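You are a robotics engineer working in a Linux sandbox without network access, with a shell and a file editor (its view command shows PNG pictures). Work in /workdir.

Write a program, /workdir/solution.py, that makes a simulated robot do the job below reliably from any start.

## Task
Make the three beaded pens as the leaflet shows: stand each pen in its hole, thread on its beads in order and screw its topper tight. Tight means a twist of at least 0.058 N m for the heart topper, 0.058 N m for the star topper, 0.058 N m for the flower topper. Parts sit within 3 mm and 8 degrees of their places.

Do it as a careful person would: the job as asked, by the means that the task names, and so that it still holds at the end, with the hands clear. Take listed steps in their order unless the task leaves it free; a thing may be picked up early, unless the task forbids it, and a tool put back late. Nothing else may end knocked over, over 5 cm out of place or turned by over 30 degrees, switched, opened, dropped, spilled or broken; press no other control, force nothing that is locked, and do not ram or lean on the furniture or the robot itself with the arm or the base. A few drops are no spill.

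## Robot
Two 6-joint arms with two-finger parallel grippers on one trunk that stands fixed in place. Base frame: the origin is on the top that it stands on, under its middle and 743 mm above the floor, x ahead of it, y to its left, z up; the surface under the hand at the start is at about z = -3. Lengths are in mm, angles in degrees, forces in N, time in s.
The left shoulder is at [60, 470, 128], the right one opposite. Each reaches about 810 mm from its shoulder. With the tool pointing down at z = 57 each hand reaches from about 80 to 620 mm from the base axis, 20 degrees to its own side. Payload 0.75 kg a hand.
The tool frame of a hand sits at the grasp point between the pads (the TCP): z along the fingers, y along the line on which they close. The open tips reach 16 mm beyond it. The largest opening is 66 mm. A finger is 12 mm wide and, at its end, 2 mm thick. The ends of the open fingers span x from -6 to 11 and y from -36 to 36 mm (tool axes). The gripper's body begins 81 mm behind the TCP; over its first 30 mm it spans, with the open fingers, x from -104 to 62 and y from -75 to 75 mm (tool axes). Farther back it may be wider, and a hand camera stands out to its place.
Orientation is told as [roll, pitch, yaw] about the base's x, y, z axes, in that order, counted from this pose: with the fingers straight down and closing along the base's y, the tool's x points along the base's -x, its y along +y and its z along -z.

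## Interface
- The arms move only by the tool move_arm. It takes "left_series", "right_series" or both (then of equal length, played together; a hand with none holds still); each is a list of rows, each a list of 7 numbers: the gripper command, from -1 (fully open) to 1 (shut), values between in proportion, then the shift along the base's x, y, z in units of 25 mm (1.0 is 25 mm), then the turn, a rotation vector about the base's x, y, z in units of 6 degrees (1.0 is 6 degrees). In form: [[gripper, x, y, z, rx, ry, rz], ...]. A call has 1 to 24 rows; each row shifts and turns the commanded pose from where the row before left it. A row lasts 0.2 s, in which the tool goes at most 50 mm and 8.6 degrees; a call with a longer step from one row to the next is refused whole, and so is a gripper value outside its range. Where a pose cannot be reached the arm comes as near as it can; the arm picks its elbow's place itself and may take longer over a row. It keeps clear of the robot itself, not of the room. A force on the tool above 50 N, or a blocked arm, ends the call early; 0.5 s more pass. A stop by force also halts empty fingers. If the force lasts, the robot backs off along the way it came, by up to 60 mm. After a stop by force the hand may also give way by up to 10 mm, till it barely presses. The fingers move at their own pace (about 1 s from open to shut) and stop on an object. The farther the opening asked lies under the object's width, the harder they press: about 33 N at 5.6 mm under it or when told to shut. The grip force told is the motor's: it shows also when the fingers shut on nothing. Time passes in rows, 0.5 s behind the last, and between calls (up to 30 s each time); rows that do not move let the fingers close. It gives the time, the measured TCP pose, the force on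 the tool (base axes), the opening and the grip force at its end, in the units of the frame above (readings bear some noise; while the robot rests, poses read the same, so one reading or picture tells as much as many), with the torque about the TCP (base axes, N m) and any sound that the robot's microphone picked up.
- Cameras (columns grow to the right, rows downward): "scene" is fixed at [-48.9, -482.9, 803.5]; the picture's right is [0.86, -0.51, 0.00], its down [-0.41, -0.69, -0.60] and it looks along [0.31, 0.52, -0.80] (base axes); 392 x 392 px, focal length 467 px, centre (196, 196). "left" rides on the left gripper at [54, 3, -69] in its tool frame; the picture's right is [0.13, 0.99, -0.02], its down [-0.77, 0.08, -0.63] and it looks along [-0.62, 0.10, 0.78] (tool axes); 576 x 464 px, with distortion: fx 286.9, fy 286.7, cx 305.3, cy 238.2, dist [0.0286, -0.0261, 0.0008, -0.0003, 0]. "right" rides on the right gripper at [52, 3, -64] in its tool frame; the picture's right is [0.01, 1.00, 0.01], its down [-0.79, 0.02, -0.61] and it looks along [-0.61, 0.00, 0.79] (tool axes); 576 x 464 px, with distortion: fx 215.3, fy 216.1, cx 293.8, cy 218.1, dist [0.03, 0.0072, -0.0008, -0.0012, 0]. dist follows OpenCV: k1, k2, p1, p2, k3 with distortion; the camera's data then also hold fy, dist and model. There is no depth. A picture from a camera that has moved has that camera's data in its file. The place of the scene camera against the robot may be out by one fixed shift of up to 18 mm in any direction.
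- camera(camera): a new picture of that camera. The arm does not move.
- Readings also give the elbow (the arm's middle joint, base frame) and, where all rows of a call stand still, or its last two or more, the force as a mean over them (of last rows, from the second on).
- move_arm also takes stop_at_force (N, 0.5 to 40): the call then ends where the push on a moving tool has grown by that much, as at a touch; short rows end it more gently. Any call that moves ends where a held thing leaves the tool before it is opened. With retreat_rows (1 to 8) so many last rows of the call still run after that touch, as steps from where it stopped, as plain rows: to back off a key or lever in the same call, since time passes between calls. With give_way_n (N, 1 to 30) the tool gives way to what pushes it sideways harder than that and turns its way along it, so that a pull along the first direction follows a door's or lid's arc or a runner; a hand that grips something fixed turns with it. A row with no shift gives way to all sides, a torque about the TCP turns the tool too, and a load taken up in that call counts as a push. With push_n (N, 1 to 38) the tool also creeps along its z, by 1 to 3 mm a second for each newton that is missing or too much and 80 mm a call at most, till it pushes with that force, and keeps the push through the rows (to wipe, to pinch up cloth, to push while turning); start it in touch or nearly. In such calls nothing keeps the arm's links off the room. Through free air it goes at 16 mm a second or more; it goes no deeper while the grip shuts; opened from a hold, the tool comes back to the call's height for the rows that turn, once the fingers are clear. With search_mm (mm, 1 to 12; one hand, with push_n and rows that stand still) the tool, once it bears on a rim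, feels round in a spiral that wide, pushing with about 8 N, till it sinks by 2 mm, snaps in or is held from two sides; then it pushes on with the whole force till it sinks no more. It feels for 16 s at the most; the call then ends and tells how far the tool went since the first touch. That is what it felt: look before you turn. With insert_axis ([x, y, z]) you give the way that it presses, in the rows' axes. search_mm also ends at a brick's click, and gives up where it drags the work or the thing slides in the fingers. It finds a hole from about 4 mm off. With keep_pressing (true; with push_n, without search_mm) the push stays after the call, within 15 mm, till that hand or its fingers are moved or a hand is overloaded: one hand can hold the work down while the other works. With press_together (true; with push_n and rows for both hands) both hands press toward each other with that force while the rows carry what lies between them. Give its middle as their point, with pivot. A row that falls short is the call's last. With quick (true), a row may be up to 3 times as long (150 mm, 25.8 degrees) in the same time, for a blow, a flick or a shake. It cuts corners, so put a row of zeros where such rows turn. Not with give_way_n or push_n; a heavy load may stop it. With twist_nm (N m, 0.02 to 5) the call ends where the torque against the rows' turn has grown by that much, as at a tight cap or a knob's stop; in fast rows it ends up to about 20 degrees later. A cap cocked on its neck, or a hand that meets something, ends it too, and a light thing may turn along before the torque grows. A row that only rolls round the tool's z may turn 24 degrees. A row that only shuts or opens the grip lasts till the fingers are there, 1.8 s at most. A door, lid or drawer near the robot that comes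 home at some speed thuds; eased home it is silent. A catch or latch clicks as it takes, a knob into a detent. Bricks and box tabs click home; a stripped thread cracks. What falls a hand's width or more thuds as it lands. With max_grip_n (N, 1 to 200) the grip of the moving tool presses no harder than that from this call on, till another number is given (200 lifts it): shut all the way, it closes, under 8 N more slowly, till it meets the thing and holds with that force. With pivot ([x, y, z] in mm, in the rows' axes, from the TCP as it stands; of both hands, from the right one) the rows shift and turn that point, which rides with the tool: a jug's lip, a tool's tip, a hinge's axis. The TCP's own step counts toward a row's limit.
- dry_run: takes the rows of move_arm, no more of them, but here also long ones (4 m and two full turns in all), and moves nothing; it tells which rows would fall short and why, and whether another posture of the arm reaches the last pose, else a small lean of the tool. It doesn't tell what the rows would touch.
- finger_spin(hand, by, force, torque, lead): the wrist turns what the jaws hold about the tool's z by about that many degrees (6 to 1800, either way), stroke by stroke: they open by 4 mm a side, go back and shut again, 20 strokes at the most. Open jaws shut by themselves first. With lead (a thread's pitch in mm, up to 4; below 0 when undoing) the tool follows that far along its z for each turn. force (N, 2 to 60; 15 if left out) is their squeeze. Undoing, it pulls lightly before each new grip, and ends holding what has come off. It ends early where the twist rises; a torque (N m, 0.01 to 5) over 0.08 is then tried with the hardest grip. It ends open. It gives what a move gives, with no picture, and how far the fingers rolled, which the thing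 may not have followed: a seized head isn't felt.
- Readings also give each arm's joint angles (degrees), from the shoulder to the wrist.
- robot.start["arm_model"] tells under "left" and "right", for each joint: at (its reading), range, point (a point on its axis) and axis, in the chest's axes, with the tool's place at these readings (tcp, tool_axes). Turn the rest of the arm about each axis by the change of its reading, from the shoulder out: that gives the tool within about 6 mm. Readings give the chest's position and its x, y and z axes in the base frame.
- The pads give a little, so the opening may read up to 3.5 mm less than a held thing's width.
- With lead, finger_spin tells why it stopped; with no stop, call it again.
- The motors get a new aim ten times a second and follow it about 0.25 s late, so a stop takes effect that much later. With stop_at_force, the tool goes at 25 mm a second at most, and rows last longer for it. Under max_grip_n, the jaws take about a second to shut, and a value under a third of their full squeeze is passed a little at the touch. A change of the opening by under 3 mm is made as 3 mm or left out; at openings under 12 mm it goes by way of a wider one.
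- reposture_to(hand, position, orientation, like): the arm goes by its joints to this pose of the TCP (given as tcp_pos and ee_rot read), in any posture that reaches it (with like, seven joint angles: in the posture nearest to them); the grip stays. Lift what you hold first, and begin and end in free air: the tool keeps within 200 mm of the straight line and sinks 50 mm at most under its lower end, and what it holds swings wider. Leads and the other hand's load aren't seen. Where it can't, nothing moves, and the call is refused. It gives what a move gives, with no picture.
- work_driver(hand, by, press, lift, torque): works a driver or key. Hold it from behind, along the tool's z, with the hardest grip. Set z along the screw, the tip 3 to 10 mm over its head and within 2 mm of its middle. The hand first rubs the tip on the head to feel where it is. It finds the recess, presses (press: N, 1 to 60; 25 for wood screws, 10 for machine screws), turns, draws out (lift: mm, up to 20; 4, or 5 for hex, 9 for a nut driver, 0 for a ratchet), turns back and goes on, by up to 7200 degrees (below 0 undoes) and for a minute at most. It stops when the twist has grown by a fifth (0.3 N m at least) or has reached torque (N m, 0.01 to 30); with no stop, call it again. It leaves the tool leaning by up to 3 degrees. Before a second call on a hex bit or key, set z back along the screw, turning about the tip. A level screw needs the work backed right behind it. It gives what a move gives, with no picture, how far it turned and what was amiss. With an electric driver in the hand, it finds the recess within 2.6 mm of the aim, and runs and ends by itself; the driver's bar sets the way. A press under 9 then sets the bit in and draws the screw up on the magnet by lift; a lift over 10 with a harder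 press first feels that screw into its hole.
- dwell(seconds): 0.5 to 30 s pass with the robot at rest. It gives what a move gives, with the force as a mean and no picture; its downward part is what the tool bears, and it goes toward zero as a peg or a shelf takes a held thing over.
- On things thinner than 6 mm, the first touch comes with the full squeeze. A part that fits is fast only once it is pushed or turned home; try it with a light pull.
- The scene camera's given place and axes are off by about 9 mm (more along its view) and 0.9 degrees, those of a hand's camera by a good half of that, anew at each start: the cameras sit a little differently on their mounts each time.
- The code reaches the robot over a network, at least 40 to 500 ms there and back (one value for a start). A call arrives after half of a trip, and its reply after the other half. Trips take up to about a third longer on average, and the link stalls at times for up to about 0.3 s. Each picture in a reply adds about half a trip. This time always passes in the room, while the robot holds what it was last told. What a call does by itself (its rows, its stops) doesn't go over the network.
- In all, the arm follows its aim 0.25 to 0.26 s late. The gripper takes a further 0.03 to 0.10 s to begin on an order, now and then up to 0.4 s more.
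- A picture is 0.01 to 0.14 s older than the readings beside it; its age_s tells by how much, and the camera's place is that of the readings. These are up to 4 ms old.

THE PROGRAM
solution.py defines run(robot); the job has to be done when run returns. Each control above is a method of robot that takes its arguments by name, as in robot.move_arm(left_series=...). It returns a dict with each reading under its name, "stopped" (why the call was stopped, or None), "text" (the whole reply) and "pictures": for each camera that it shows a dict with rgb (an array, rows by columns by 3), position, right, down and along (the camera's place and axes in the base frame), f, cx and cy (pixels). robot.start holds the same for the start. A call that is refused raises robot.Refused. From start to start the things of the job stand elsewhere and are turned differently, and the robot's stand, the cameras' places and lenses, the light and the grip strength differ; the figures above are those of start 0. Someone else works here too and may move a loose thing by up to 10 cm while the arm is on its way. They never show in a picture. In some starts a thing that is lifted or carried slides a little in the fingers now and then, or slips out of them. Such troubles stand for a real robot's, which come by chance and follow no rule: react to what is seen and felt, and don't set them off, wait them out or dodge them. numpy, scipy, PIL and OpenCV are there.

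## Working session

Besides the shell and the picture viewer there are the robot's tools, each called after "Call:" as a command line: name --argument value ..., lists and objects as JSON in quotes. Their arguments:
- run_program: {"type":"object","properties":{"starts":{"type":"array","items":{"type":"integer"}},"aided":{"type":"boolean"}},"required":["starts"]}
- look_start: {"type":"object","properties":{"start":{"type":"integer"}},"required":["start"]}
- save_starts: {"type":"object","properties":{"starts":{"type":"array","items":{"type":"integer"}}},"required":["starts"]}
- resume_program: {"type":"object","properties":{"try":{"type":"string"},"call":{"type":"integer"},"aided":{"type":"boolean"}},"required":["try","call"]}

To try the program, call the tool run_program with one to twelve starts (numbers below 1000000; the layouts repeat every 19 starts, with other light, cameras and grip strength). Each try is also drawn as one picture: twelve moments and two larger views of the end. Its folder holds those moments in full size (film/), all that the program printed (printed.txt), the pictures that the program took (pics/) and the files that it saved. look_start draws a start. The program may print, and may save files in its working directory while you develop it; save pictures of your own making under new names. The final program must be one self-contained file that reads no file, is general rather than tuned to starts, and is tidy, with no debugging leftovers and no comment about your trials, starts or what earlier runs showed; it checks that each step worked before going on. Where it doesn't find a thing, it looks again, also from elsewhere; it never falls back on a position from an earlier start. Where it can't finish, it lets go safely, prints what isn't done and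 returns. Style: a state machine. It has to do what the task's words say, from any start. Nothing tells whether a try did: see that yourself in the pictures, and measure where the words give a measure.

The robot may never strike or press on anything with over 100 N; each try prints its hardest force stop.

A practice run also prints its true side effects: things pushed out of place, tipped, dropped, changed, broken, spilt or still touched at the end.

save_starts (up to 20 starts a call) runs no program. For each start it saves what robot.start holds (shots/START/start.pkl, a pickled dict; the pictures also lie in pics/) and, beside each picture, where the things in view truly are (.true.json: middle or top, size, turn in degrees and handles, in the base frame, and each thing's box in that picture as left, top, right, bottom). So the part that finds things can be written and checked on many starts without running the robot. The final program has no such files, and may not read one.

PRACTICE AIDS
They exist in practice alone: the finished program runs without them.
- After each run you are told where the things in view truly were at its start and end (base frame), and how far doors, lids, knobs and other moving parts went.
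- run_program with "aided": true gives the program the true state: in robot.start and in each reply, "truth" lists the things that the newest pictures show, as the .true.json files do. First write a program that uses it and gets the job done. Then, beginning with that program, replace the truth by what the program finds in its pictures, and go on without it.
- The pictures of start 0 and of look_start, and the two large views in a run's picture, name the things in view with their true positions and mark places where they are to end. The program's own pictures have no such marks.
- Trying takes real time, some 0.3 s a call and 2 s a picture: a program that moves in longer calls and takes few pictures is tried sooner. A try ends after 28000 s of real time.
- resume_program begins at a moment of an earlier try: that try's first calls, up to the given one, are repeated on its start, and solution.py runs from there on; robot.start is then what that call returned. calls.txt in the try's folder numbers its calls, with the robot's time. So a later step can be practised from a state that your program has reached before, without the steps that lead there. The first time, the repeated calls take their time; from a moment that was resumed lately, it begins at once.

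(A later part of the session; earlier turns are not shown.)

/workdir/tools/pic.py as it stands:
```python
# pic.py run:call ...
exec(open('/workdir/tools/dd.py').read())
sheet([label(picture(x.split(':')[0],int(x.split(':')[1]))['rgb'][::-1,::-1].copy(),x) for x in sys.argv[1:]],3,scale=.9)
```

```bash
cd /workdir && cat src/50_parts.py
```

```text
# --------------------------------------------------------------------------- the parts

def best_views(views, point, count):
    """A few of the views that show the surroundings of a point: sharp ones, from different sides."""
    around = point + np.r_[12 * ring(6), [[0, 0, 0]]]
    worth = np.array([view.arm.clarity * view.sees(around).mean() ** 3 / view.grain(point) for view in views])
    sides = unit([view.place - point for view in views])
    chosen = []
    while len(chosen) < count and worth.max() > 0.01:
        best = worth.argmax()
        chosen.append(views[best])
        worth = worth * np.minimum(0.2 + angle_between(sides, sides[best]) / (40 * DEG), 1)
        worth[best] = 0
    return chosen


def no_doubt(frames):
    return 0.0


class Hold(NamedTuple):
    """Ways to pinch a part at one point."""

    point: np.ndarray
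    closings: np.ndarray    # lines on which the fingers may close
    width: float
    costs: np.ndarray


class Part:
    """A loose part. The z axis of its frame points up once it is fitted."""

    BALLS = np.zeros((0, 4))    # its rough shape
    MIDDLE = 0.0                # height of the middle of its coloured body
    LYING = 0.0                 # height of its axis where it lies on a surface
    SPREAD = np.zeros(6)        # how far a first guess at its frame may be off
    BULK = 17.0                 # rough radius of its coloured body
    LIKELY, POSSIBLE = 0.48, 0.43   # the least scores at which it counts as found: by its outline, and with more to go by
    STAYED = 0.35               # the least score at which it counts as still in the fingers or in the stand
    FOLD = 1                    # how often its body looks the same in a turn about its y axis
    ENTRY = 0.0                 # height of the end that meets its seat
    PUSHED, ENOUGH = 0.0, 0.0   # how far it is led onto its seat, and from how far on it may be let go
    PLAY, SLANT = 0.0, 0.0      # how far off the seat's line and direction it may be there
    WATCHED, WATCHED_FROM = (), 0   # heights over that end to watch meanwhile, and the elevation to do so from
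    GRIP = 200                  # the most squeeze in N with which it is carried

    def __init__(self, colour, scale):
        self.colour, self.scale, self.frame = colour, scale, None
        self.fitted_in = None   # the seat that it is on
        self.last_seen, self.mistaken = None, []    # where it was, and where only something like it seems to be

    def __str__(self):
        return f"{self.colour} {type(self).__name__.lower()}"

    @property
    def axis(self):
        return self.frame[:3, 2]

    @property
    def middle(self):
        return self.at(self.MIDDLE)

    def at(self, height, frame=None):
        return apply(self.frame if frame is None else frame, EZ * height * self.scale)

    def balls(self, frame=None):
        return moved_balls(self.frame if frame is None else frame, self.BALLS * self.scale)

    def body(self, eye):
        """The outer edges of its coloured body, in its own frame and size."""
        raise NotImplementedError

    def metal(self, eye):
        """The outer edges of its metal piece."""
        return []

    def details(self, eye):
        """Further edges that help a close fit."""
        return []

    def outline(self, frames, view, pieces=None):
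        eye = eye_in(frames, self.scale, view)
        edges = [edge for piece in pieces or (self.body, self.metal, self.details) for edge in piece(eye)]
        return Outline.joined(edges).placed(frames, self.scale)

    def nudged(self, frames, values):
        """Frames shifted, and turned about the part's middle."""
        middle = pose(place=EZ * self.MIDDLE * self.scale)
        return nudged(frames @ middle, values) @ inverse(middle)

    def resting(self, spot):
        """The ways in which it may rest with its middle over a spot of a surface."""
        axes = about(2, np.arange(0, 360, 15) * DEG) @ about(0, 90 * DEG)
        return pose(axes, spot + (EZ * self.LYING - axes[..., 2] * self.MIDDLE) * self.scale)

    def holds(self):
        """The ways to pinch it as it lies."""
        raise NotImplementedError

    def ways_up(self):
        """The frames that describe it equally well."""
        return [self.frame]

    def laid_flat(self):
        """Its axes after the least turn with which it rests on a level surface."""
        raise NotImplementedError

    def axis_seen(self, views):
        """Whether the views show which way it points."""
        return self.match(self.frame, views, 1.3, self.metal) > 0.42

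    def aspect(self, toward):
        """How poorly a camera in each of some directions would show how it lies."""
        return rising(50)(toward)

    def seated(self, seat):
        """The frames that it may have on a seat."""
        raise NotImplementedError

    def squared(self, hold):
        """Its frame in the tool's once the pads have pressed it straight."""
        return hold

    def lose(self):
        self.last_seen = self.last_seen if self.frame is None else self.middle
        self.frame = self.fitted_in = None

    def match(self, frames, views, step=1.3, piece=None):
        """For each of some frames, how well the views show the body, or another piece, there; 0 to 1."""
        total, count = 0.0, 0.0
        for view in views:
            points, outward, seen, paints = self.outline(frames, view, [piece or self.body])
            offset = outward * max(step, 1.7 * view.grain(points.reshape(-1, 3)[0]))
            inner, outer = view.colours(view.project(points - offset)), view.colours(view.project(points + offset))
            score = view.likeness(inner, paints) * (0.2 + 0.8 * ramp(contrast(inner, outer), 0.08, 0.12))
            score = score * (1 - 0.6 * view.likeness(outer, paints) * (paints > PAINT["white"]))
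            visible = view.sees(points)
            total = total + np.sum(seen * np.where(visible, score, 0.1), -1)
            count = count + np.sum(seen * np.where(visible, 1, 0.3), -1)
        return total / np.maximum(count, 1)

    def traced(self, frame, view):
        """How much of the body's outline a view shows in any colour, for gloss may pale its paint."""
        edges = self.outline(frame, view, [self.body])
        return Fit([view], lambda *_: Outline.of(*edges[:3]), [1], [1.5]).share

    def distinct(self, frames, count):
        """The first few frames that differ clearly from each other."""
        balls, chosen, left = self.balls(frames), [], np.arange(len(frames))
        while len(left) and len(chosen) < count:
            chosen.append(left[0])
            left = left[norm(balls[left] - balls[left[0]]).max(-1) > 6]
        return frames[chosen]

    def search(self, frames, views, spread, doubt=no_doubt):
        """The frames near some first guesses that suit the body best, by a narrowing random search."""
        rng = np.random.default_rng(0)
        frames = self.distinct(frames[np.argsort(doubt(frames) - self.match(frames, views, 2.2))], 6)
        for narrowing in 0.62 ** np.arange(5):
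            steps = rng.normal(size=(len(frames), 30, 6)) * spread * narrowing
            steps[:, 0] = 0
            tried = self.nudged(np.repeat(frames, 30, 0), steps.reshape(-1, 6))
            scores = (self.match(tried, views, max(2.2 * narrowing, 0.9)) - doubt(tried)).reshape(-1, 30)
            frames = tried[np.arange(len(frames)) * 30 + scores.argmax(1)][np.argsort(-scores.max(1))]
        return self.distinct(frames, 2)

    def fitted(self, frame, views, spread, pieces=None):
        """A frame after a fit to the edges, and how well it then suits the views."""
        fit = Fit(views, lambda values, view: self.outline(self.nudged(frame, values), view, pieces),
                  spread, (3, 2, 1.5))
        frame = self.nudged(frame, fit.values)
        return frame, float(np.sqrt(fit.share * self.match(frame, views)))

    def righted(self, frame, views):
        """Of the frames in which the body looks the same, the one that suits the rest of the part."""
        twins = self.nudged(frame, np.outer(np.arange(self.FOLD), [0, 0, 0, 0, 2 * np.pi / self.FOLD, 0]))
        places = [self.outline(twin, views[0], [self.metal]).points.mean(0) for twin in twins]
        return twins[np.argmax([self.match(twin, best_views(views, place, 5), 1.3, self.metal)
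                                for twin, place in zip(twins, places)])]

    def found(self, guesses, views):
        """Its frame near some first guesses, and how well that suits the views."""
        close = best_views(views, self.at(self.MIDDLE, guesses[0]), 4)
        if not close:
            return guesses[0], 0.0
        frame, score = max((self.fitted(frame, close, self.SPREAD, [self.body])
                            for frame in self.search(guesses, close, self.SPREAD)), key=lambda result: result[1])
        return self.fitted(self.righted(frame, views), close, self.SPREAD) if score > 0.3 else (frame, score)

    def refound(self, views, spread, guesses=None, doubt=no_doubt):
        """Its frame after a small move, and how well that suits the views. doubt tells what speaks against frames."""
        stayed = self.fitted(self.frame, views, spread)
        starts = self.search(self.frame[None] if guesses is None else guesses, views, spread, doubt)
        return max([stayed, *(self.fitted(frame, views, spread) for frame in starts)],
                   key=lambda result: result[1] - doubt(result[0]) + 0.02 * (result is stayed))


class Seat(Part):
    """Something on which other parts are fitted."""

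    MOUTH = 0.0             # height at which they meet it
    WOBBLE = np.zeros(6)    # how far it moves at a touch

    def put(self, frame):
        """Sets its frame, and the frames of what goes with it."""
        raise NotImplementedError

    def swayed(self):
        """The frames into which a touch may have brought it."""
        raise NotImplementedError

    def track(self, views, guesses=None):
        frame, score = self.refound(views, self.WOBBLE, self.swayed() if guesses is None else guesses)
        if score < self.STAYED:
            raise SeatLost(f"the {self} is not where it was")
        self.put(frame)


class Hole(Seat):
    """A hole of the stand, as a pen's seat. The frame lies in its mouth and moves with the stand."""

    DEPTH, MOUTH, STAYED = 36.0, 0.0, 0.48
    WOBBLE = np.array([2, 2, 1e-6, 1e-6, 1e-6, 0.02])
    BALLS = ball_row(-100 * EY, 100 * EY, 0, 3)

    def __init__(self, kit, index):
        self.kit, self.offset = kit, pose(place=EY * (1 - index) * HOLE_PITCH * kit.scale)
        self.colour, self.scale, self.beads = "any", kit.scale, []

    def __str__(self):
        return "stand"

    @property
    def frame(self):
        return self.kit.frame @ self.offset

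    def put(self, frame):
        self.kit.frame = frame @ inverse(self.offset)

    def body(self, eye):
        middle = self.offset[:3, 3] / self.scale
        return [stand_outline(eye + middle).shifted(-middle)]

    def swayed(self):
        return self.nudged(self.frame, np.random.default_rng(0).normal(size=(60, 6)) * self.WOBBLE
                           * np.linspace(0, 2, 60)[:, None])

    def carried_off(self, views):
        """The likeliest frames after the stand has been moved a long way."""
        steps = np.array(list(itertools.product(range(-110, 111, 5), range(-112, 113, 7), [0])))
        sets = [self.frame @ pose(about(2, angle * DEG), steps) for angle in range(-45, 46, 3)]
        scores = np.concatenate([self.match(frames, views, 4.5) for frames in sets])
        return np.concatenate(sets)[np.argsort(-scores)[:30]]


class Pen(Seat):
    """The frame lies at the writing tip. A standing pen is the seat of its beads and its topper."""

    CONE, BARREL, COLLAR, LENGTH = 11.0, 79.0, 82.0, 142.3      # heights at which its pieces end
    RADIUS, ROD_RADIUS = 6.0, 1.5
    MIDDLE, LYING, CRADLED, FOLD = 45.0, RADIUS, 15.0, 2
    SPREAD = np.array([3, 3, 14, 0.08, 0.08, 1e-6])
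    BALLS = np.r_[[[0, 0, 3, 3]], ball_row(13 * EZ, 77 * EZ, RADIUS, 12), ball_row(85 * EZ, 141 * EZ, 1.8, 12)]
    PUSHED, ENOUGH, PLAY, SLANT = 23.0, 15.0, 4.0, 3 * DEG
    WATCHED, WATCHED_FROM = (3, 15, 30, 45), 28
    MOUTH, WOBBLE = LENGTH, np.array([1, 1, 0.1, 0.02, 0.02, 1e-6])

    def __init__(self, colour, scale):
        super().__init__(colour, scale)
        self.beads = []

    def bead_height(self, level):
        return self.COLLAR + Bead.HEIGHT * (level + 0.5)

    def riding(self, height):
        """The frame of something on the rod."""
        return self.frame @ pose(place=EZ * height * self.scale)

    def put(self, frame):
        self.frame = frame
        for level, bead in enumerate(self.beads):
            bead.frame = self.riding(self.bead_height(level))

    def seated(self, hole):
        leans = np.array(list(itertools.product(np.linspace(-3, 3, 11) * DEG, repeat=2)))
        half = pose(place=-EZ * Hole.DEPTH / 2 * self.scale)
        return hole.frame @ half @ pose(turn(np.c_[leans, 0 * leans[:, 0]])) @ half

    def swayed(self):
        return self.seated(self.fitted_in)

    def cradle_balls(self):
        """Balls round the two cradles that it lies in."""
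        side = unit(np.cross(self.axis, EZ))
        return np.concatenate([ball_row(self.at(height) - EZ * drop - 7 * side, self.at(height) - EZ * drop + 7 * side, 4.5, 3)
                               for height in (20.5, 72) for drop in (2, 9)])

    def body(self, eye):
        near = dot(ring(12), unit(eye * [1, 1, 0])) > 0.4
        foot = Hole.DEPTH if self.fitted_in else self.CONE
        edges = [flanks(eye, np.linspace(foot + 2, self.BARREL - 3, 12), self.RADIUS, self.colour),
                 circle(eye, self.CONE * EZ, self.RADIUS, 12, -99 * EZ, self.colour).only(near & (not self.fitted_in)),
                 circle(eye, self.BARREL * EZ, self.RADIUS, 12, 99 * EZ, self.colour).only(near & (not self.beads))]
        for level, bead in enumerate(self.beads):
            edge = bead.body(eye - self.bead_height(level) * EZ)[0]
            free = (np.abs(edge.outward[..., 2]) < 0.5) | (edge.outward[..., 2] > 0) & (bead is self.beads[-1])
            edges.append(edge.shifted(self.bead_height(level) * EZ).only(free))
        return edges

    def metal(self, eye):
        bare = self.bead_height(len(self.beads) - 0.5) + 2
        return [flanks(eye, np.arange(self.LENGTH - 1, bare, -2.5), self.ROD_RADIUS)]

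    def holds(self):
        rolls = np.array([0, -20, 20]) * DEG
        closings = turn(np.outer(rolls, self.axis)) @ unit(np.cross(self.axis, EZ))
        return [Hold(self.at(height), closings, 2 * self.RADIUS * self.scale, 2 * np.abs(rolls) + cost)
                for height, cost in ((54, 0), (48, 0.3), (62, 0.3))]

    def laid_flat(self):
        return swing(self.axis, across(self.axis + 1e-3 * EX, EZ)) @ self.frame[:3, :3]

    def squared(self, hold):
        return turned(hold, swing(hold[:3, 2], across(hold[:3, 2], EY)), PINCH)

    def resting(self, spot):
        return np.r_[super().resting(spot), super().resting(spot + EZ * (self.CRADLED - self.LYING) * self.scale)]


class Bead(Part):
    """The frame lies in the middle."""

    RADIUS, HEIGHT, WIDTH = 9.85, 18.0, 19.0
    LYING, BULK, LIKELY, POSSIBLE = 9.2, RADIUS, 0.64, 0.52
    SPREAD = np.array([3, 3, 3, 1e-6, 1e-6, 1e-6])
    BALLS = np.array([[0, 0, 0, RADIUS]])
    ENTRY, PUSHED, ENOUGH, PLAY, SLANT = -HEIGHT / 2, 12.0, 7.0, 3.8, 9 * DEG
    WATCHED, WATCHED_FROM = (-30, -12, -1, 3, 9), 38

    def body(self, eye):
        toward, near = unit(eye), self.RADIUS / np.maximum(norm(eye), 20)[..., None]
        side = unit(np.cross(toward, [0.53, 0.31, 0.79]))
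        spokes = ring(28)[:, :1] * side + ring(28)[:, 1:2] * np.cross(toward, side)
        outward = toward * near + spokes * np.sqrt(1 - near ** 2)
        return [Outline.of(self.RADIUS * outward, outward, True, self.colour)]

    def resting(self, spot):
        return pose(place=spot + EZ * self.LYING * self.scale)[None]

    def holds(self):
        level = ring(16)[:8] @ about(2, np.arctan2(self.axis[1], self.axis[0])).T
        closings = unit(np.concatenate([level + rise * EZ for rise in (0, -0.25, 0.25)]))
        closings = closings[np.abs(closings @ self.axis) < 0.4]
        return [Hold(self.middle, closings, self.WIDTH * self.scale,
                     3 * np.abs(closings @ self.axis) + 2 * np.abs(closings[:, 2]))]

    def ways_up(self):
        return [self.frame, self.frame @ pose(about(0, np.pi))]

    def laid_flat(self):
        return self.frame[:3, :3]

    def bore_evidence(self, middle, bores, views):
        """How strongly the views speak for a dark mouth at the ends of each of some bores, or against it."""
        side = unit(np.cross(bores, [0.53, 0.31, 0.79]))
        spokes = ring(12)[:, :1] * side[:, None] + ring(12)[:, 1:2] * np.cross(bores, side)[:, None]
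        total = np.zeros(len(bores))
        for view in views:
            toward = unit(view.place - middle)
            ends = (bores * np.sign(bores @ toward)[:, None])[:, None]
            within, around = (middle + self.scale * (height * ends + radius * spokes)
                              for height, radius in ((9.0, 2.2), (8.6, 4.7)))
            dark, light = (norm(view.colours(view.project(points))) for points in (within, around))
            darkness = np.tanh(4 - 4 * dark / np.maximum(light, 0.02))
            seen = ramp(unit(around - middle) @ toward, 0.25, 0.2) * view.sees(around) * view.sees(within)
            total += np.mean(seen * (darkness - 0.2), 1) * ramp(np.abs(bores @ toward), 0.25, 0.2)
        return total

    def axis_seen(self, views):
        return self.bore_evidence(self.middle, self.axis[None], views)[0] > 0.45

    def aspect(self, toward):
        return 0.6 * rising(45)(toward) + 3 * np.maximum(0.75 - np.abs(toward @ self.axis), 0)

    def seated(self, pen):
        return pen.riding(np.arange(pen.bead_height(len(pen.beads)), pen.LENGTH + 10, 3)[:, None])

    def found(self, guesses, views):
        frame, score = super().found(guesses, views)
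        evidence = self.bore_evidence(frame[:3, 3], frame[None, :3, 2], best_views(views, frame[:3, 3], 8))[0]
        return frame, score + 0.2 * np.clip(evidence, 0, 1) - 0.06

    def refound(self, views, spread, guesses=None, doubt=no_doubt):
        """Its bore is taken to lie as before unless the views clearly say otherwise."""
        frame, score = super().refound(views, spread, guesses, doubt)
        bores = np.r_[[EZ], dome(1500)] @ self.frame[:3, :3].T
        evidence = self.bore_evidence(frame[:3, 3], bores, views) - 0.5 * angle_between(bores, self.axis)
        bore = self.axis
        if evidence.max() > max(evidence[0], 0.1) + 0.15:
            bore = np.exp(evidence / 0.03) * (bores @ bores[evidence.argmax()] > 0.95) @ bores
        return pose(swing(self.axis, bore) @ self.frame[:3, :3], frame[:3, 3]), score

    def righted(self, frame, views):
        """On a level surface it stands on an end, or else its bore leans far."""
        middle, bores = frame[:3, 3], dome(1500)
        evidence = self.bore_evidence(middle, bores, best_views(views, middle, 8))
        agreement = bores @ bores[evidence.argmax()]
        bore = unit(np.exp(evidence / 0.05) * agreement * (np.abs(agreement) > 0.95) @ bores)
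        return pose(swing(EZ, EZ if bore[2] > 0.96 else bore), middle)


def heart_shape():
    t = np.linspace(0, 2 * np.pi, 40, endpoint=False)
    t = t + 0.38 * np.sin(2 * t) * np.abs(np.cos(t))
    rise = 13 * np.cos(t) - 5 * np.cos(2 * t) - 2 * np.cos(3 * t) - np.cos(4 * t)
    return np.c_[13.6 * np.sin(t) ** 3, 0 * t, 22.9 + 0.85 * rise]


def star_shape():
    corners = ring(10)[:, [1, 2, 0]] * np.resize([14.8, 7.5], (10, 1)) + 21 * EZ
    return np.linspace(corners, np.roll(corners, -1, 0), 4, endpoint=False, axis=1).reshape(-1, 3)


def flower_shape():
    petals = 8.9 + 4.45 * np.abs(np.cos(np.arange(48) * np.pi / 8))
    return ring(48)[:, [1, 2, 0]] * petals[:, None] + 22.5 * EZ


class Topper(Part):
    """The frame lies in the socket's mouth; its y axis is at right angles to the faces."""

    SOCKET, SOCKET_RADIUS, LYING = 8.5, 5.4, 6.0
    SPREAD = np.array([2.5, 2.5, 2.5, 0.2, 0.15, 0.15])
    PUSHED, ENOUGH, PLAY, SLANT = 6.0, 2.2, 2.2, 5 * DEG
    WATCHED, WATCHED_FROM = (-3, 3, 10), 18
    RESTS, SEATED = 4.0, 5.0    # how far the rod is in the socket before the thread takes, and at the end
    # By colour: name, the face's outline, its middle and fold, and half the thickness.
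    KINDS = {"red": ("heart", heart_shape(), 22.0, 1, 5.85),
             "yellow": ("star", star_shape(), 21.0, 5, 5.4),
             "orange": ("flower", flower_shape(), 22.5, 6, 5.4)}

    def __init__(self, colour, scale):
        super().__init__(colour, scale)
        self.name, self.corners, self.MIDDLE, self.FOLD, self.half_thickness = self.KINDS[colour]
        following = np.roll(self.corners, -1, 0)
        self.edge, self.tangents = (self.corners + following) / 2, unit(following - self.corners)
        self.normals = np.cross(self.tangents, EY)
        spokes = self.corners - self.MIDDLE * EZ
        self.bearings, self.reaches = np.arctan2(spokes[:, 0], spokes[:, 2]), norm(spokes)
        rim_balls = self.corners[::4] - 5 * unit(spokes[::4])
        self.BALLS = np.r_[ball_row(5.5 * EZ, self.MIDDLE * EZ, 5.8, 3), np.c_[rim_balls, [5.5] * len(rim_balls)]]

    def __str__(self):
        return f"{self.name} topper"

    def passes(self, eye, points):
        """Whether the camera's rays through points pass the body by."""
        rays = eye - points
        slope = rays / np.where(np.abs(rays[..., 1:2]) < 1, 1, rays[..., 1:2])
        free = True
        for y in np.linspace(-1, 1, 4) * self.half_thickness:
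            spot = points + slope * (y - points[..., 1:2]) - self.MIDDLE * EZ
            reach = np.interp(np.arctan2(spot[..., 0], spot[..., 2]), self.bearings, self.reaches, period=2 * np.pi)
            free = free & (np.hypot(spot[..., 0], spot[..., 2]) > reach)
        return free

    def body(self, eye):
        turned_to = dot(self.normals, eye - self.edge) > 0
        face = np.where(turned_to == (eye[..., 1] > 0), -1, 1)[..., None] * EY
        points = self.edge + face * self.half_thickness
        ends = ((turned_to != np.roll(turned_to, 1, -1)) & (self.reaches > 11) & (self.corners[:, 2] > 12)
                & (np.abs(unit(eye)[..., 1]) < 0.75))
        return [rim(eye, points, self.tangents, self.normals + face,
                    self.passes(eye, points + 0.8 * self.normals), self.colour),
                rim(eye, self.corners, EY, self.normals + np.roll(self.normals, 1, 0), ends, self.colour)]

    def metal(self, eye):
        mouth = (dot(ring(12), eye) > 0) != (eye[..., 2] < 0)
        edges = [flanks(eye, np.linspace(1, self.SOCKET - 1.5, 4), self.SOCKET_RADIUS, "brass"),
                 circle(eye, 0, self.SOCKET_RADIUS, 12, -EZ, "brass").only(mouth)]
        return [edge.only(self.passes(eye, edge.points)) for edge in edges]

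    def details(self, eye):
        points = self.edge + np.sign(eye[..., 1:2]) * EY * self.half_thickness
        seen = (dot(self.normals, unit(eye - self.edge)) > 0.25) & (np.abs(unit(eye)[..., 1]) > 0.3)
        return [rim(eye, points, self.tangents, self.normals, seen)]

    def resting(self, spot):
        frames = np.r_[super().resting(spot), pose(about(2, np.arange(0, 180, 20) * DEG), spot)]
        return np.concatenate([shifted(frames, step) for step in [np.zeros(3), *(3.5 * ring(6))]])

    def holds(self):
        holds = [Hold(self.at(self.MIDDLE + 1), self.frame[None, :3, 1], 2 * self.LYING * self.scale, np.zeros(1))]
        corners = np.r_[self.corners, np.outer(np.linspace(-1, 1, 7), self.SOCKET_RADIUS * EX)]
        for slant, distance in itertools.product(np.arange(-75, 91, 15) * DEG, (-4.5, 0, 4.5)):
            chord = pose(about(1, slant), self.MIDDLE * EZ) @ pose(place=distance * EZ)
            along, _, aside = apply(inverse(chord), corners).T
            along, aside = along[np.abs(aside) < 9], aside[np.abs(aside) < 9]
            touches = [aside[np.abs(along - end) < 0.25] for end in (along.min(), along.max())]
            off_line = max(max(touch.min(), -touch.max(), 0) for touch in touches)
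            if off_line < 2.8:
                point = apply(self.frame, apply(chord, EX * (along.min() + along.max()) / 2) * self.scale)
                holds.append(Hold(point, (self.frame @ chord)[None, :3, 0], np.ptp(along) * self.scale,
                                  np.full(1, (2.0 if slant else 0.5) + 0.6 * off_line)))
        return [hold for hold in holds if abs(hold.closings[0, 2]) < 0.6]

    def seated(self, pen):
        return pen.riding(pen.LENGTH - self.RESTS) @ pose(about(2, np.arange(0, 180, 10) * DEG))

    def laid_flat(self):
        face = self.frame[:3, 1]
        return swing(self.axis if self.axis[2] > 0.8 else face * np.copysign(1, face[2]), EZ) @ self.frame[:3, :3]

    def squared(self, hold):
        face = hold[:3, 1]
        return turned(hold, swing(face, EY * face[1] if abs(face[1]) > 0.7 else across(face, EY)), PINCH)
```

```bash
cd /workdir && grep camera runs/029_start41/calls.txt | awk '$1>=545 && $1<=590' | cut -c1-80; cat tools/dd.py; cat tools/see.py
```

```text
545 1078.9 s camera
547 1081.7 s camera
550 1090.0 s camera
553 1097.2 s camera
557 1109.1 s camera
571 1134.4 s camera
574 1141.4 s camera
576 1144.8 s camera
578 1148.8 s camera
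580 1153.7 s camera
583 1164.7 s camera
585 1168.3 s camera
587 1171.8 s camera
589 1176.0 s camera
exec(open('/workdir/tools/dev.py').read())
_s=open('/workdir/exp/dbg.py').read(); exec(_s[:_s.index('def run(robot)')]); del print
def dumps(run,pat='refound*',lo=0,hi=9999):
    return [f for f in sorted(glob.glob('/workdir/runs/%s/dump/*_%s.pkl'%(run,pat))) if lo<=int(os.path.basename(f)[:4])<=hi]
def show(part,frame,v,size=None,px=220,text='',centre=None,dots=True):
    c=part.at(part.MIDDLE,frame) if centre is None else centre
    size=(size or {'Pen':190,'Bead':45,'Topper':70,'Hole':260}[type(part).__name__])/v.grain(c)
    im=draw(v,part.outline(frame,v),size,px/size,centre=c,show=dots)
    return label(im,text)
def picture(run,n):
    r='/workdir/runs/'+run
    C=[int(l.split()[0]) for l in open(r+'/calls.txt') if 'camera' in l]; P=sorted((p for p in os.listdir(r+'/pics') if p.endswith('png') and int(p.split('_')[0])),key=lambda p:int(p.split('_')[0]))
    m=dict(zip(C[::-1],P[::-1])); f=r+'/pics/'+m[max(c for c in m if c<=n)]
    d=json.load(open(f[:-4]+'.json')); d['rgb']=cv2.imread(f)[:,:,::-1].copy(); d['side']=f.split('_')[-1][:-4]; return d
# see.py run pattern lo hi
exec(open('/workdir/tools/dd.py').read())
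ims=[]
for f in dumps(sys.argv[1],'refound_'+sys.argv[2],*map(int,sys.argv[3:5])):
    part,views,spread,guesses,(frame,score)=load(f)
    for v in views[:3]:
        c=part.at(90,frame) if isinstance(part,Pen) and part.fitted_in else None
        ims.append(show(part,frame,v,text='%s %s %.2f'%(os.path.basename(f)[:4],v.arm.side[0],score),centre=c))
        if len(sys.argv)>5: ims.append(show(part,frame,v,centre=c,dots=False))
sheet(ims[:30],6)
```

```bash
cd /workdir && cat src/55_chart.py src/65_scene.py src/70_plan.py
```

```text
# --------------------------------------------------------------------------- finding parts

def clutter(kit, views):
    """Balls round the bulky things beside the board: whatever hides the table from every side."""
    cells = np.stack(np.meshgrid(np.arange(160, 560, 20), np.arange(-760, 761, 20),
                                 kit.table + np.arange(10, 131, 20), indexing="ij"), -1)
    looks, free = np.zeros((2,) + cells.shape[:3])
    for view in views:
        pixels = view.project(cells)
        colours, table = view.colours(pixels), view.arm.table_colour
        seen = view.shows(pixels) & (norm(cells - view.place) < 650)
        looks += seen
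        free += seen & (angle_between(colours, table) < 3.5 * DEG) & (norm(colours) > 0.6 * norm(table))
    solid = (looks > 0) & (free < 0.1 * looks) & (np.abs(kit.local(cells)[..., 1]) > BOARD_HALF[1] + 15)
    solid = np.logical_and.accumulate(ndimage.binary_opening(solid, np.ones((3, 3, 1))), 2)
    shell = cells[solid & ~ndimage.binary_erosion(solid)]
    return np.c_[shell, np.full(len(shell), 16.0)]


def standing_out(view, pixels, window):
    """Colours on a grid of pixels, and how much each differs from those round it."""
    colours = view.colours(pixels)
    ground = cv2.medianBlur((colours / view.arm.gains).round().astype(np.uint8), window) * view.arm.gains
    return colours, ground, contrast(colours, ground)


class Chart:
    """A map of the paints that stand out just above the work surface in some views."""

    CELL = 3.0

    def __init__(self, kit, views=()):
        x, y = np.meshgrid(np.arange(-120, 660, self.CELL), np.arange(-660, 660, self.CELL), indexing="ij")
        self.spots = np.stack([x, y, 0 * x], -1)
        self.spots[..., 2] = kit.floor(self.spots)
        self.paints, self.weight = np.zeros(x.shape + (len(PAINTS),), np.float32), np.zeros(x.shape, np.float32)
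        self.views, self.given_up, self.ruled_out = [], np.zeros(x.shape, bool), np.zeros(x.shape, bool)
        for view in views:
            self.add(view)

    def add(self, view):
        self.views.append(view)
        points = self.spots + 9 * EZ
        away, pixels = points - view.place, view.project(points)
        seen = (norm(away) < 520) & (-unit(away)[..., 2] > 0.42) & view.shows(pixels)
        seen[seen] = ~view.hiding.hides(view.place, points[seen])
        if seen.any():
            colours, ground, difference = (field[seen] for field in standing_out(view, pixels, 23))
            suits = view.likeness(colours[:, None], np.arange(len(PAINTS)))
            suits *= ramp(difference, 0.07, 0.08)[:, None]
            suits[:, PAINT["white"]] *= colours.min(-1) > 0.9 * ground.min(-1)
            weight = np.minimum(view.grain(points[seen]) ** -2.0, 3) * unit(away[seen])[:, 2] ** 2 * view.arm.clarity ** 2
            self.paints[seen] += suits * weight[:, None]
            self.weight[seen] += weight

    def peaks(self, part):
        """The spots at which a part's paint shows, the clearest first."""
        share = self.paints[..., PAINT[part.colour]] / np.maximum(self.weight, 1e-3)
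        near, wide = (ndimage.gaussian_filter(share, k * part.BULK / self.CELL) for k in (0.5, 2))
        blob = near - 0.8 * wide
        found = (blob == ndimage.maximum_filter(blob, 7)) & (blob > 0.05) & ~self.ruled_out
        return self.spots[found][np.argsort(-blob[found])]

    def find(self, part, room, least=None):
        """The frame of a part that lies outside all things of a room and scores at least so much, or None."""
        spots = self.peaks(part)
        best, best_score = None, least or part.LIKELY
        for spot in spots[room.free(spots + 9 * EZ) > 3][:14]:
            frame, score = part.found(part.resting(spot), self.views)
            if score > best_score and room.free(part.at(part.MIDDLE, frame)) > 3:
                best, best_score = frame, score
            if best_score > part.LIKELY + 0.15:
                break
        return best

    def rule_out(self, point):
        self.ruled_out |= norm(self.spots[..., :2] - point[:2]) < 20

    def blank(self, near, room):
        """The nearest free spot that no view has shown yet, or None; each is offered once."""
        blank = ndimage.binary_erosion((self.weight < 0.05) & ~self.given_up, np.ones((4, 4)))
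        spots = self.spots[::3, ::3][blank[::3, ::3]]
        spots = spots[np.argsort(norm(spots - near))]
        for some in np.array_split(spots, len(spots) // 500 + 1):
            for spot in some[room.free(some + 9 * EZ) > 8][:1]:
                self.given_up |= norm(self.spots - spot) < 40
                return spot
        return None


# --------------------------------------------------------------------------- the work place

def cheapest(bounds, extra, limit=1200):
    """The index of the least of bounds + extra(indices) and that sum; extra is worked out only as needed."""
    order = np.argsort(bounds)[:limit]
    order = order[np.isfinite(bounds[order])]
    best, least = None, np.inf
    for first in range(0, len(order), 20):
        some = order[first:first + 20]
        if bounds[some[0]] >= least:
            break
        costs = bounds[some] + extra(some)
        if costs.min() < least:
            best, least = some[costs.argmin()], costs.min()
    return best, least


def crowding(gaps, least, ample):
    """A cost that grows as gaps fall under ample, and is infinite under least."""
    return np.where(gaps < least, np.inf, 2.5 * np.maximum(ample - gaps, 0) / (ample - least))


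def elevation(directions):
    return np.arcsin(unit(directions)[..., 2])


def rising(degrees):
    """A wish for a camera at an elevation."""
    return lambda toward: 3 * np.abs(elevation(toward) - degrees * DEG)


class Scene:
    """All that is known of the work place, with the moves and looks that keep clear of it."""

    def __init__(self, arms, kit, leaflet, heaps):
        self.arms, self.kit, self.leaflet, self.parts = arms, kit, leaflet, []
        feet = [pose(place=arm.links.shoulder * [1, 1, 0]) for arm in arms]
        self.boxes = [leaflet.box()] + [(foot, half) for foot in feet for half in FOOT_BOXES]
        self.heaps = heaps
        self.balls = [TRUNK_BALLS, heaps, kit.pin_balls()] + [moved_balls(foot, FOOT_BALLS) for foot in feet]

    def other(self, arm):
        return self.arms[1 - self.arms.index(arm)]

    def nearest_first(self, point):
        return sorted(self.arms, key=lambda arm: norm(arm.links.shoulder - point))

    @staticmethod
    def carried(arm):
        """Balls round a hand and its load, in the tool frame."""
        hand = hand_balls(arm.opening)
        return np.r_[hand, arm.load.balls(arm.hold)] if arm.load else hand

    def part_balls(self, without=(), wobble=0.0):
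        held = [arm.load for arm in self.arms]
        return [part.balls() + [0, 0, 0, wobble * bool(part.fitted_in)] for part in self.parts
                if part.frame is not None and part not in held and part not in without]

    def ground(self):
        return Room(self.kit.table, [self.kit.board_box()])

    def room(self, without=(), more=(), ground=True):
        """Everything but the arms and some parts; more is a list of further balls."""
        boxes = self.boxes + [self.kit.stand_box()] + [self.kit.board_box()] * ground
        return Room(self.kit.table if ground else -np.inf, boxes, [*self.balls, *self.part_balls(without, 3), *more])

    def beside(self, arm, margin=8):
        """Balls round the other arm."""
        other = self.other(arm)
        return arm_balls(other, other.joints, self.carried(other)) + [0, 0, 0, margin]

    def route(self, arm, goal):
        return Route(self.room(more=[self.beside(arm)]), arm, self.carried(arm), goal).corners()

    def go(self, arm, goal):
        """Takes an arm to a posture by a free way; if need be, the other one makes room unless it is busy."""
        if not np.isfinite(goal).all():
            raise Setback(f"the {arm.side} arm cannot reach there")
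        corners, other = self.route(arm, goal), self.other(arm)
        if not corners and other.idle:
            other.move(self.route(other, other.rest) or [other.joints])
            corners = self.route(arm, goal)
        if not corners:
            raise Setback(f"the {arm.side} arm finds no free way")
        arm.move(corners)
        if not arm.aim_known or arm.miss(arm.forward(goal)) > 5:
            arm.set_aim(goal)

    def park(self, arm):
        if np.abs(arm.joints - arm.rest).max() > 5 * DEG:
            self.go(arm, arm.rest)

    def screens(self, arm):
        """What may block an arm's view."""
        other = self.other(arm)
        return Room(boxes=[self.kit.stand_box(-1.5), self.leaflet.box()],
                    balls=[TRUNK_BALLS - [0, 0, 0, 8], arm_balls(other, other.joints, hand_balls(other.opening) + [0, 0, 0, 2])])

    def look(self, arm):
        view = arm.look()
        view.hiding = self.screens(arm)
        return view

    def vantage(self, arm, points, wish, distances, without, more):
        """The posture from which an arm best sees some points, and its cost.

        wish gives the cost of each direction from the points to the camera.
        """
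        headings, pitches, sights, distance = np.array(list(itertools.product(
            np.arange(0, 360, 15) * DEG, np.arange(-36, 61, 12) * DEG, np.array([14, 30]) * DEG, distances))).T
        axes = tool_axes(headings, pitches)
        toward = -(axes @ about(1, -sights))[..., 2]
        middle = points.mean(0)
        eyes = middle + toward * distance[:, None]
        q = arm.solve(pose(axes, eyes - axes @ arm.eye[:3, 3]))
        room, screens = self.room(more=[self.beside(arm, 15), *more]), self.screens(arm)
        parts, hand = Room(balls=[*self.part_balls(without), self.heaps]), hand_balls(FULL_OPENING)

        def hindrance(some):
            hidden = np.array([np.mean(screens.hides(eye, points) | parts.hides(eye, points)) for eye in eyes[some]])
            return crowding(room.clearance(arm_balls(arm, q[some], hand)), 12, 24) + np.where(hidden > 0.6, np.inf, 8 * hidden)

        travel = np.nan_to_num(np.abs(q - arm.joints).max(-1))
        against_leaflet = Room(boxes=[self.leaflet.box()]).hides(middle, middle - toward * (
            (middle[2] - self.kit.table) / np.maximum(toward[:, 2:], 0.1)))
        best, cost = cheapest(0.6 * arm.strain(q) + 0.3 * travel + wish(toward) + np.abs(distance - distances[0]) / 60
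                              + 0.8 * against_leaflet, hindrance)
        return (None if best is None else q[best]), cost

    def turn_to(self, arms, points, wish, distances=(150, 185, 225, 290), without=(), more=()):
        """Takes the best placed of some free arms to a vantage on some points. Returns that arm, or None."""
        arm, (q, _) = min(((arm, self.vantage(arm, points, wish, distances, without, more)) for arm in arms),
                          key=lambda choice: choice[1][1])
        if q is None:
            return None
        self.go(arm, q)
        if arm.opening < FULL_OPENING - 8:
            arm.open()
        return arm

    def new_view(self, points, views=(), wish=rising(50), **options):
        """A view of some points from another side than that of some views."""
        def apart(toward):
            angles = [angle_between(toward, view.place - points.mean(0)) for view in views]
            return wish(toward) + 4 * sum(np.exp(-(angle / (45 * DEG)) ** 2) for angle in angles)

        arm = self.turn_to([arm for arm in self.arms if arm.idle], points, apart, **options)
        if arm is None:
            raise Setback("no hand can get a view")
        return self.look(arm)

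    def two_views(self, points, **options):
        first = self.new_view(points, **options)
        return [first, self.new_view(points, [first], **options)]

    def examine(self, part, views=()):
        """Looks closely at a loose part, beyond some views, and refits it. Tells whether it is there."""
        points = part.middle + part.BULK * np.r_[0.7 * ring(4), [0.5 * EZ]]
        views = list(views) or [self.new_view(points, wish=part.aspect, without=[part])]
        for wish in (part.aspect, rising(30), rising(30), rising(45), rising(25)):
            views.append(self.new_view(points, views, wish, without=[part]))
            frame, score = part.refound([view.amended(balls=self.part_balls([part])) for view in views], part.SPREAD)
            if score < part.POSSIBLE:
                return False
            part.frame = part.fitted(part.righted(frame, views), views, part.SPREAD)[0]
            if part.axis_seen(views) and score > part.LIKELY + 0.1:
                break
        self.refresh_near(part, views)
        return part.axis_seen(views) or score > part.LIKELY

    def refresh_near(self, part, views):
        """Looks among some views for the loose neighbours of a part that are not where they were."""
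        chart = None
        for other in self.parts:
            if other is part or other.fitted_in or other.frame is not None and (
                    norm(other.middle - part.middle) > 150 or other.match(other.frame, views, 2.2) > 0.3):
                continue
            chart = chart or Chart(self.kit, views)
            frame = chart.find(other, self.room([other]), other.LIKELY + 0.1)
            other.frame = other.frame if frame is None else frame


# --------------------------------------------------------------------------- choosing grasps

HOVER = 38.0        # height from which a hand comes down on a part, and to which it lifts it
BACK_OFF = 42.0     # how far a hand draws back along its fingers from a standing pen
BARREL_OPENING = 27.0


def drawn_back(tools, by=BACK_OFF):
    return tools @ pose(place=-by * EZ)


class Grasp(NamedTuple):
    arm: Arm
    frame: np.ndarray       # the part's frame
    hold: np.ndarray        # the same in the tool frame
    width: float
    opening: float
    cost: float

    @property
    def tool(self):
        return self.frame @ inverse(self.hold)


class Planner:
    """Chooses arms and poses."""

    def __init__(self, scene):
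        self.scene = scene

    def pinches(self, hold, opening):
        """Tool poses for a hold, raised a little where the fingertips would touch the surface, with their costs."""
        closings = np.r_[hold.closings, -hold.closings]
        down, pitches = unit(across(-EZ, closings)), np.arange(-56, 57, 7) * DEG
        axes = (np.stack([np.cross(closings, down), closings, down], -1)[:, None] @ about(1, pitches)).reshape(-1, 3, 3)
        tools = pose(axes, hold.point - axes @ PINCH)
        tips = moved_balls(tools, tip_balls(opening))
        lift = np.maximum(np.max(self.scene.kit.floor(tips[..., :3]) + 1.8 + tips[..., 3] - tips[..., 2], -1), 0)
        costs = (np.tile(hold.costs, 2)[:, None] + 0.5 * pitches ** 2).ravel() + 0.2 * lift
        return shifted(tools, lift[:, None] * EZ)[lift < 4.6], costs[lift < 4.6]

    def grasps(self, arm, part, failed=()):
        """The ways in which an arm can take a part, one for each way that it then sits in the fingers."""
        ground, room, found = self.scene.ground(), self.scene.room([part], ground=False), []
        for hold, (slack, price) in itertools.product(part.holds(), ((16, 0), (8, 0.8))):
            tools, costs = self.pinches(hold, hold.width + slack)
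            q, above = arm.solve(tools), arm.solve(shifted(tools, HOVER * EZ))
            costs = costs + price + 0.6 * np.maximum(arm.strain(q), arm.strain(above))
            costs += sum(2 * np.exp(-(norm(tools[:, :3, 1:3].reshape(-1, 6) - tool[:3, 1:3].ravel()) / 0.4) ** 2)
                         + np.abs(tools[:, :3, 1] @ tool[:3, 1]) ** 8 for tool in failed)
            some = np.flatnonzero(np.isfinite(costs) & (np.abs(q - above).max(-1) < 0.8))
            balls = arm_balls(arm, q[some], hand_balls(hold.width + slack))
            clear = ground.clearance(balls + [0, 0, 0, 0.15] * balls[..., 3:]) > 1
            some, balls = some[clear], balls[clear]
            closing = moved_balls(tools[some], np.concatenate([tip_balls(hold.width + gap) for gap in range(-2, slack, 4)]))
            gaps = np.min([room.clearance(each) for each in (balls, balls + [0, 0, HOVER / 2, 0], closing)], 0)
            for tool, cost in zip(tools[some], costs[some] + crowding(gaps, 0.3, 6)):
                found += [Grasp(arm, frame, inverse(tool) @ frame, hold.width, hold.width + slack, cost)
                          for frame in part.ways_up() if np.isfinite(cost)]
        found.sort(key=lambda grasp: -grasp.cost)
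        return list({tuple(np.round(np.r_[grasp.hold[:3, 2] * 9, grasp.hold[:3, 3] / 8])): grasp for grasp in found}.values())

    def placing(self, part, seat, grasps):
        """Of one arm's grasps the best one to fit a part, the tool's pose as it meets the seat, and the cost."""
        if not grasps:
            return None, None, np.inf
        arm = grasps[0].arm
        frames = pose(about(2, np.arange(0, 360, 10) * DEG), seat.at(seat.MOUTH) - EZ * part.ENTRY * part.scale)
        tools = (frames @ inverse(np.array([grasp.hold for grasp in grasps]))[:, None]).reshape(-1, 4, 4)
        deep = shifted(tools, -part.PUSHED * EZ)
        q = np.array([arm.solve(poses) for poses in (shifted(tools, 25 * EZ), deep, drawn_back(deep))])
        costs = np.repeat([grasp.cost for grasp in grasps], len(frames)) + arm.strain(q).max(0)
        sight = elevation(tools[:, :3, :3] @ (arm.eye[:3, 3] - PINCH))
        costs += 1.5 * np.maximum(np.abs(sight - 20 * DEG) - 15 * DEG, 0)
        room, own = self.scene.room([part, seat]), Room(balls=self.scene.part_balls([part]))

        def hindrance(some):
            hand = hand_balls(max(grasps[k // len(frames)].width for k in some) + RELEASE)
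            balls = arm_balls(arm, q[:, some], hand)
            return (crowding(room.clearance(balls).min(0), 2, 12) + np.where(own.clearance(balls).min(0) < 2, np.inf, 0)
                    + np.where(np.ptp(q[:, some], axis=0).max(-1) > 0.8, np.inf, 0))

        best, cost = cheapest(costs, hindrance)
        return (None, None, cost) if best is None else (grasps[best // len(frames)], tools[best], cost)

    def direct(self, part, seat, failed=()):
        """The best grasp that takes a part straight to its seat, or None, and its cost."""
        choices = [self.placing(part, seat, self.grasps(arm, part, failed)) for arm in self.scene.arms]
        return min(choices, key=lambda choice: choice[2])[::2]

    def resting_places(self, part, toward):
        """Sets of frames, each turned round one spot, in which a part can be set down; the handiest spots first."""
        kit, room = self.scene.kit, self.scene.room([part], ground=False)
        spots = np.array(list(itertools.product(range(110, 480, 15), range(-390, 391, 15), [0.0])))
        spots[:, 2] = kit.floor(spots)
        level = np.all(kit.floor(spots[:, None] + 28 * ring(8)) == spots[:, 2:], 1) & (spots[:, 2] < kit.top)
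        costs = (np.abs(norm(spots - toward.links.shoulder) - 370) + 0.15 * norm(spots - part.middle)
                 + 3 * np.maximum(70 - room.free(spots), 0) + np.where(level, 0, np.inf))
        axes = about(2, np.arange(0, 360, 30) * DEG) @ part.laid_flat()
        frames = pose(axes, -axes[..., 2] * part.MIDDLE * part.scale)
        frames = shifted(frames, -EZ * np.min(part.balls(frames[0]) @ [0, 0, 1, -1]))
        while np.isfinite(costs.min()):
            spot = spots[costs.argmin()]
            balls = part.balls(shifted(frames, spot))
            free = (room.clearance(balls) > 8) & np.all(kit.floor(balls[..., :3]) == spot[2], -1)
            costs[norm(spots - spot) < (60 if free.any() else 1)] = np.inf
            if free.any():
                yield shifted(frames[free], spot)

    def setting_down(self, part, grasps, frame):
        """Of one arm's grasps the best one to set a part down in a frame, and its cost."""
        arm, room, ground = grasps[0].arm, self.scene.room([part], ground=False), self.scene.ground()
        tools = frame @ inverse(np.array([grasp.hold for grasp in grasps]))
        q = arm.solve(np.array([tools, shifted(tools, HOVER * EZ)]))

        def hindrance(some):
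            balls = arm_balls(arm, q[0, some], hand_balls(grasps[0].width + RELEASE))
            return crowding(room.clearance(balls), 1, 8) + 3 * crowding(ground.clearance(balls), -14, 0)

        best, cost = cheapest(np.array([grasp.cost for grasp in grasps]) + 0.6 * arm.strain(q).max(0), hindrance)
        return (None if best is None else grasps[best]), cost

    def detour(self, part, seat, grasps_by_arm):
        """A grasp, and a frame in which to set a part down so that it can then be taken straight to its seat."""
        lying, best = part.frame, (None, None, np.inf)
        places = self.resting_places(part, self.scene.nearest_first(seat.middle)[0])
        try:
            for tried, frames in enumerate(list(itertools.islice(places, 8))):
                for frame, grasps in itertools.product(frames, filter(None, grasps_by_arm)):
                    grasp, cost = self.setting_down(part, grasps, frame)
                    if cost < best[2]:
                        part.frame = frame
                        cost += min(self.direct(part, seat)[1], 50)
                        best = min(best, (grasp, frame, cost), key=lambda way: way[2])
                if best[2] < 6 + 2 * tried:
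                    break
        finally:
            part.frame = lying
        return best[:2]

    @staticmethod
    def over(arm, topper):
        """The posture in which an arm holds a topper's faces from above with most wrist roll ahead, or None."""
        point = topper.at(topper.MIDDLE)
        square = topper.frame[:3, :3] @ about(2, [0, np.pi]) @ TOOL_DOWN
        hinge = np.cross(EZ, unit(across(arm.links.shoulder - point, EZ)))
        for tilt in np.arange(0, 8, 0.5) * DEG:
            axes = turn(hinge * tilt) @ square
            q = arm.solve(pose(axes, point - axes[..., 2] * PINCH[2]))
            q = q[q[:, 2] > arm.links.crank + 14 * DEG]
            if len(q):
                return q[np.argmin(q[:, 5] * arm.links.signs[5])]
        return None

    def turners(self, topper):
        """The arms that can turn a topper, the nearest first."""
        return [arm for arm in self.scene.nearest_first(topper.middle) if self.over(arm, topper) is not None]

    def screwing(self, pen, topper):
        """The arm that is to turn a topper, and the pose in which the other holds the pen's barrel."""
        headings, pitches, rolls, heights, depths = np.array(list(itertools.product(
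            np.arange(0, 360, 4) * DEG, np.arange(54, 97, 7) * DEG, (0, np.pi), (20, 28), (3, 0)))).T
        axes = tool_axes(headings, pitches) @ about(2, rolls)
        tools = pose(axes, pen.at(Hole.DEPTH + heights[:, None]) - axes @ PINCH + axes[..., 2] * depths[:, None])
        for turner in self.turners(topper):
            holder = self.scene.other(turner)
            swept = arm_balls(turner, self.over(turner, topper) + np.outer(np.arange(0, 360, 30) * DEG, ROLL), hand_balls(46))
            room = self.scene.room([pen], [swept[swept[..., 3] > 8] + [0, 0, 0, 8]])
            q = holder.solve(np.array([tools, drawn_back(tools)]))
            costs = 0.6 * holder.strain(q).max(0) - 0.1 * depths + np.where(np.ptp(q, axis=0).max(-1) < 0.6, 0, np.inf)
            best, _ = cheapest(costs, lambda some: crowding(
                room.clearance(arm_balls(holder, q[:, some], hand_balls(BARREL_OPENING))).min(0), -1.5, 10), 3000)
            if best is not None:
                return turner, tools[best]
        raise Setback(f"the hands find no room to tighten the {topper}")
```

```bash
cd /workdir && python3 tools/see.py 029_start41 'flower*' 548 590 1; cp tmp/m.png tmp/m1.png; python3 tools/pic.py 029_start41:550 029_start41:553 029_start41:557 029_start41:571 029_start41:574 029_start41:583
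```

```text
(no output)
```

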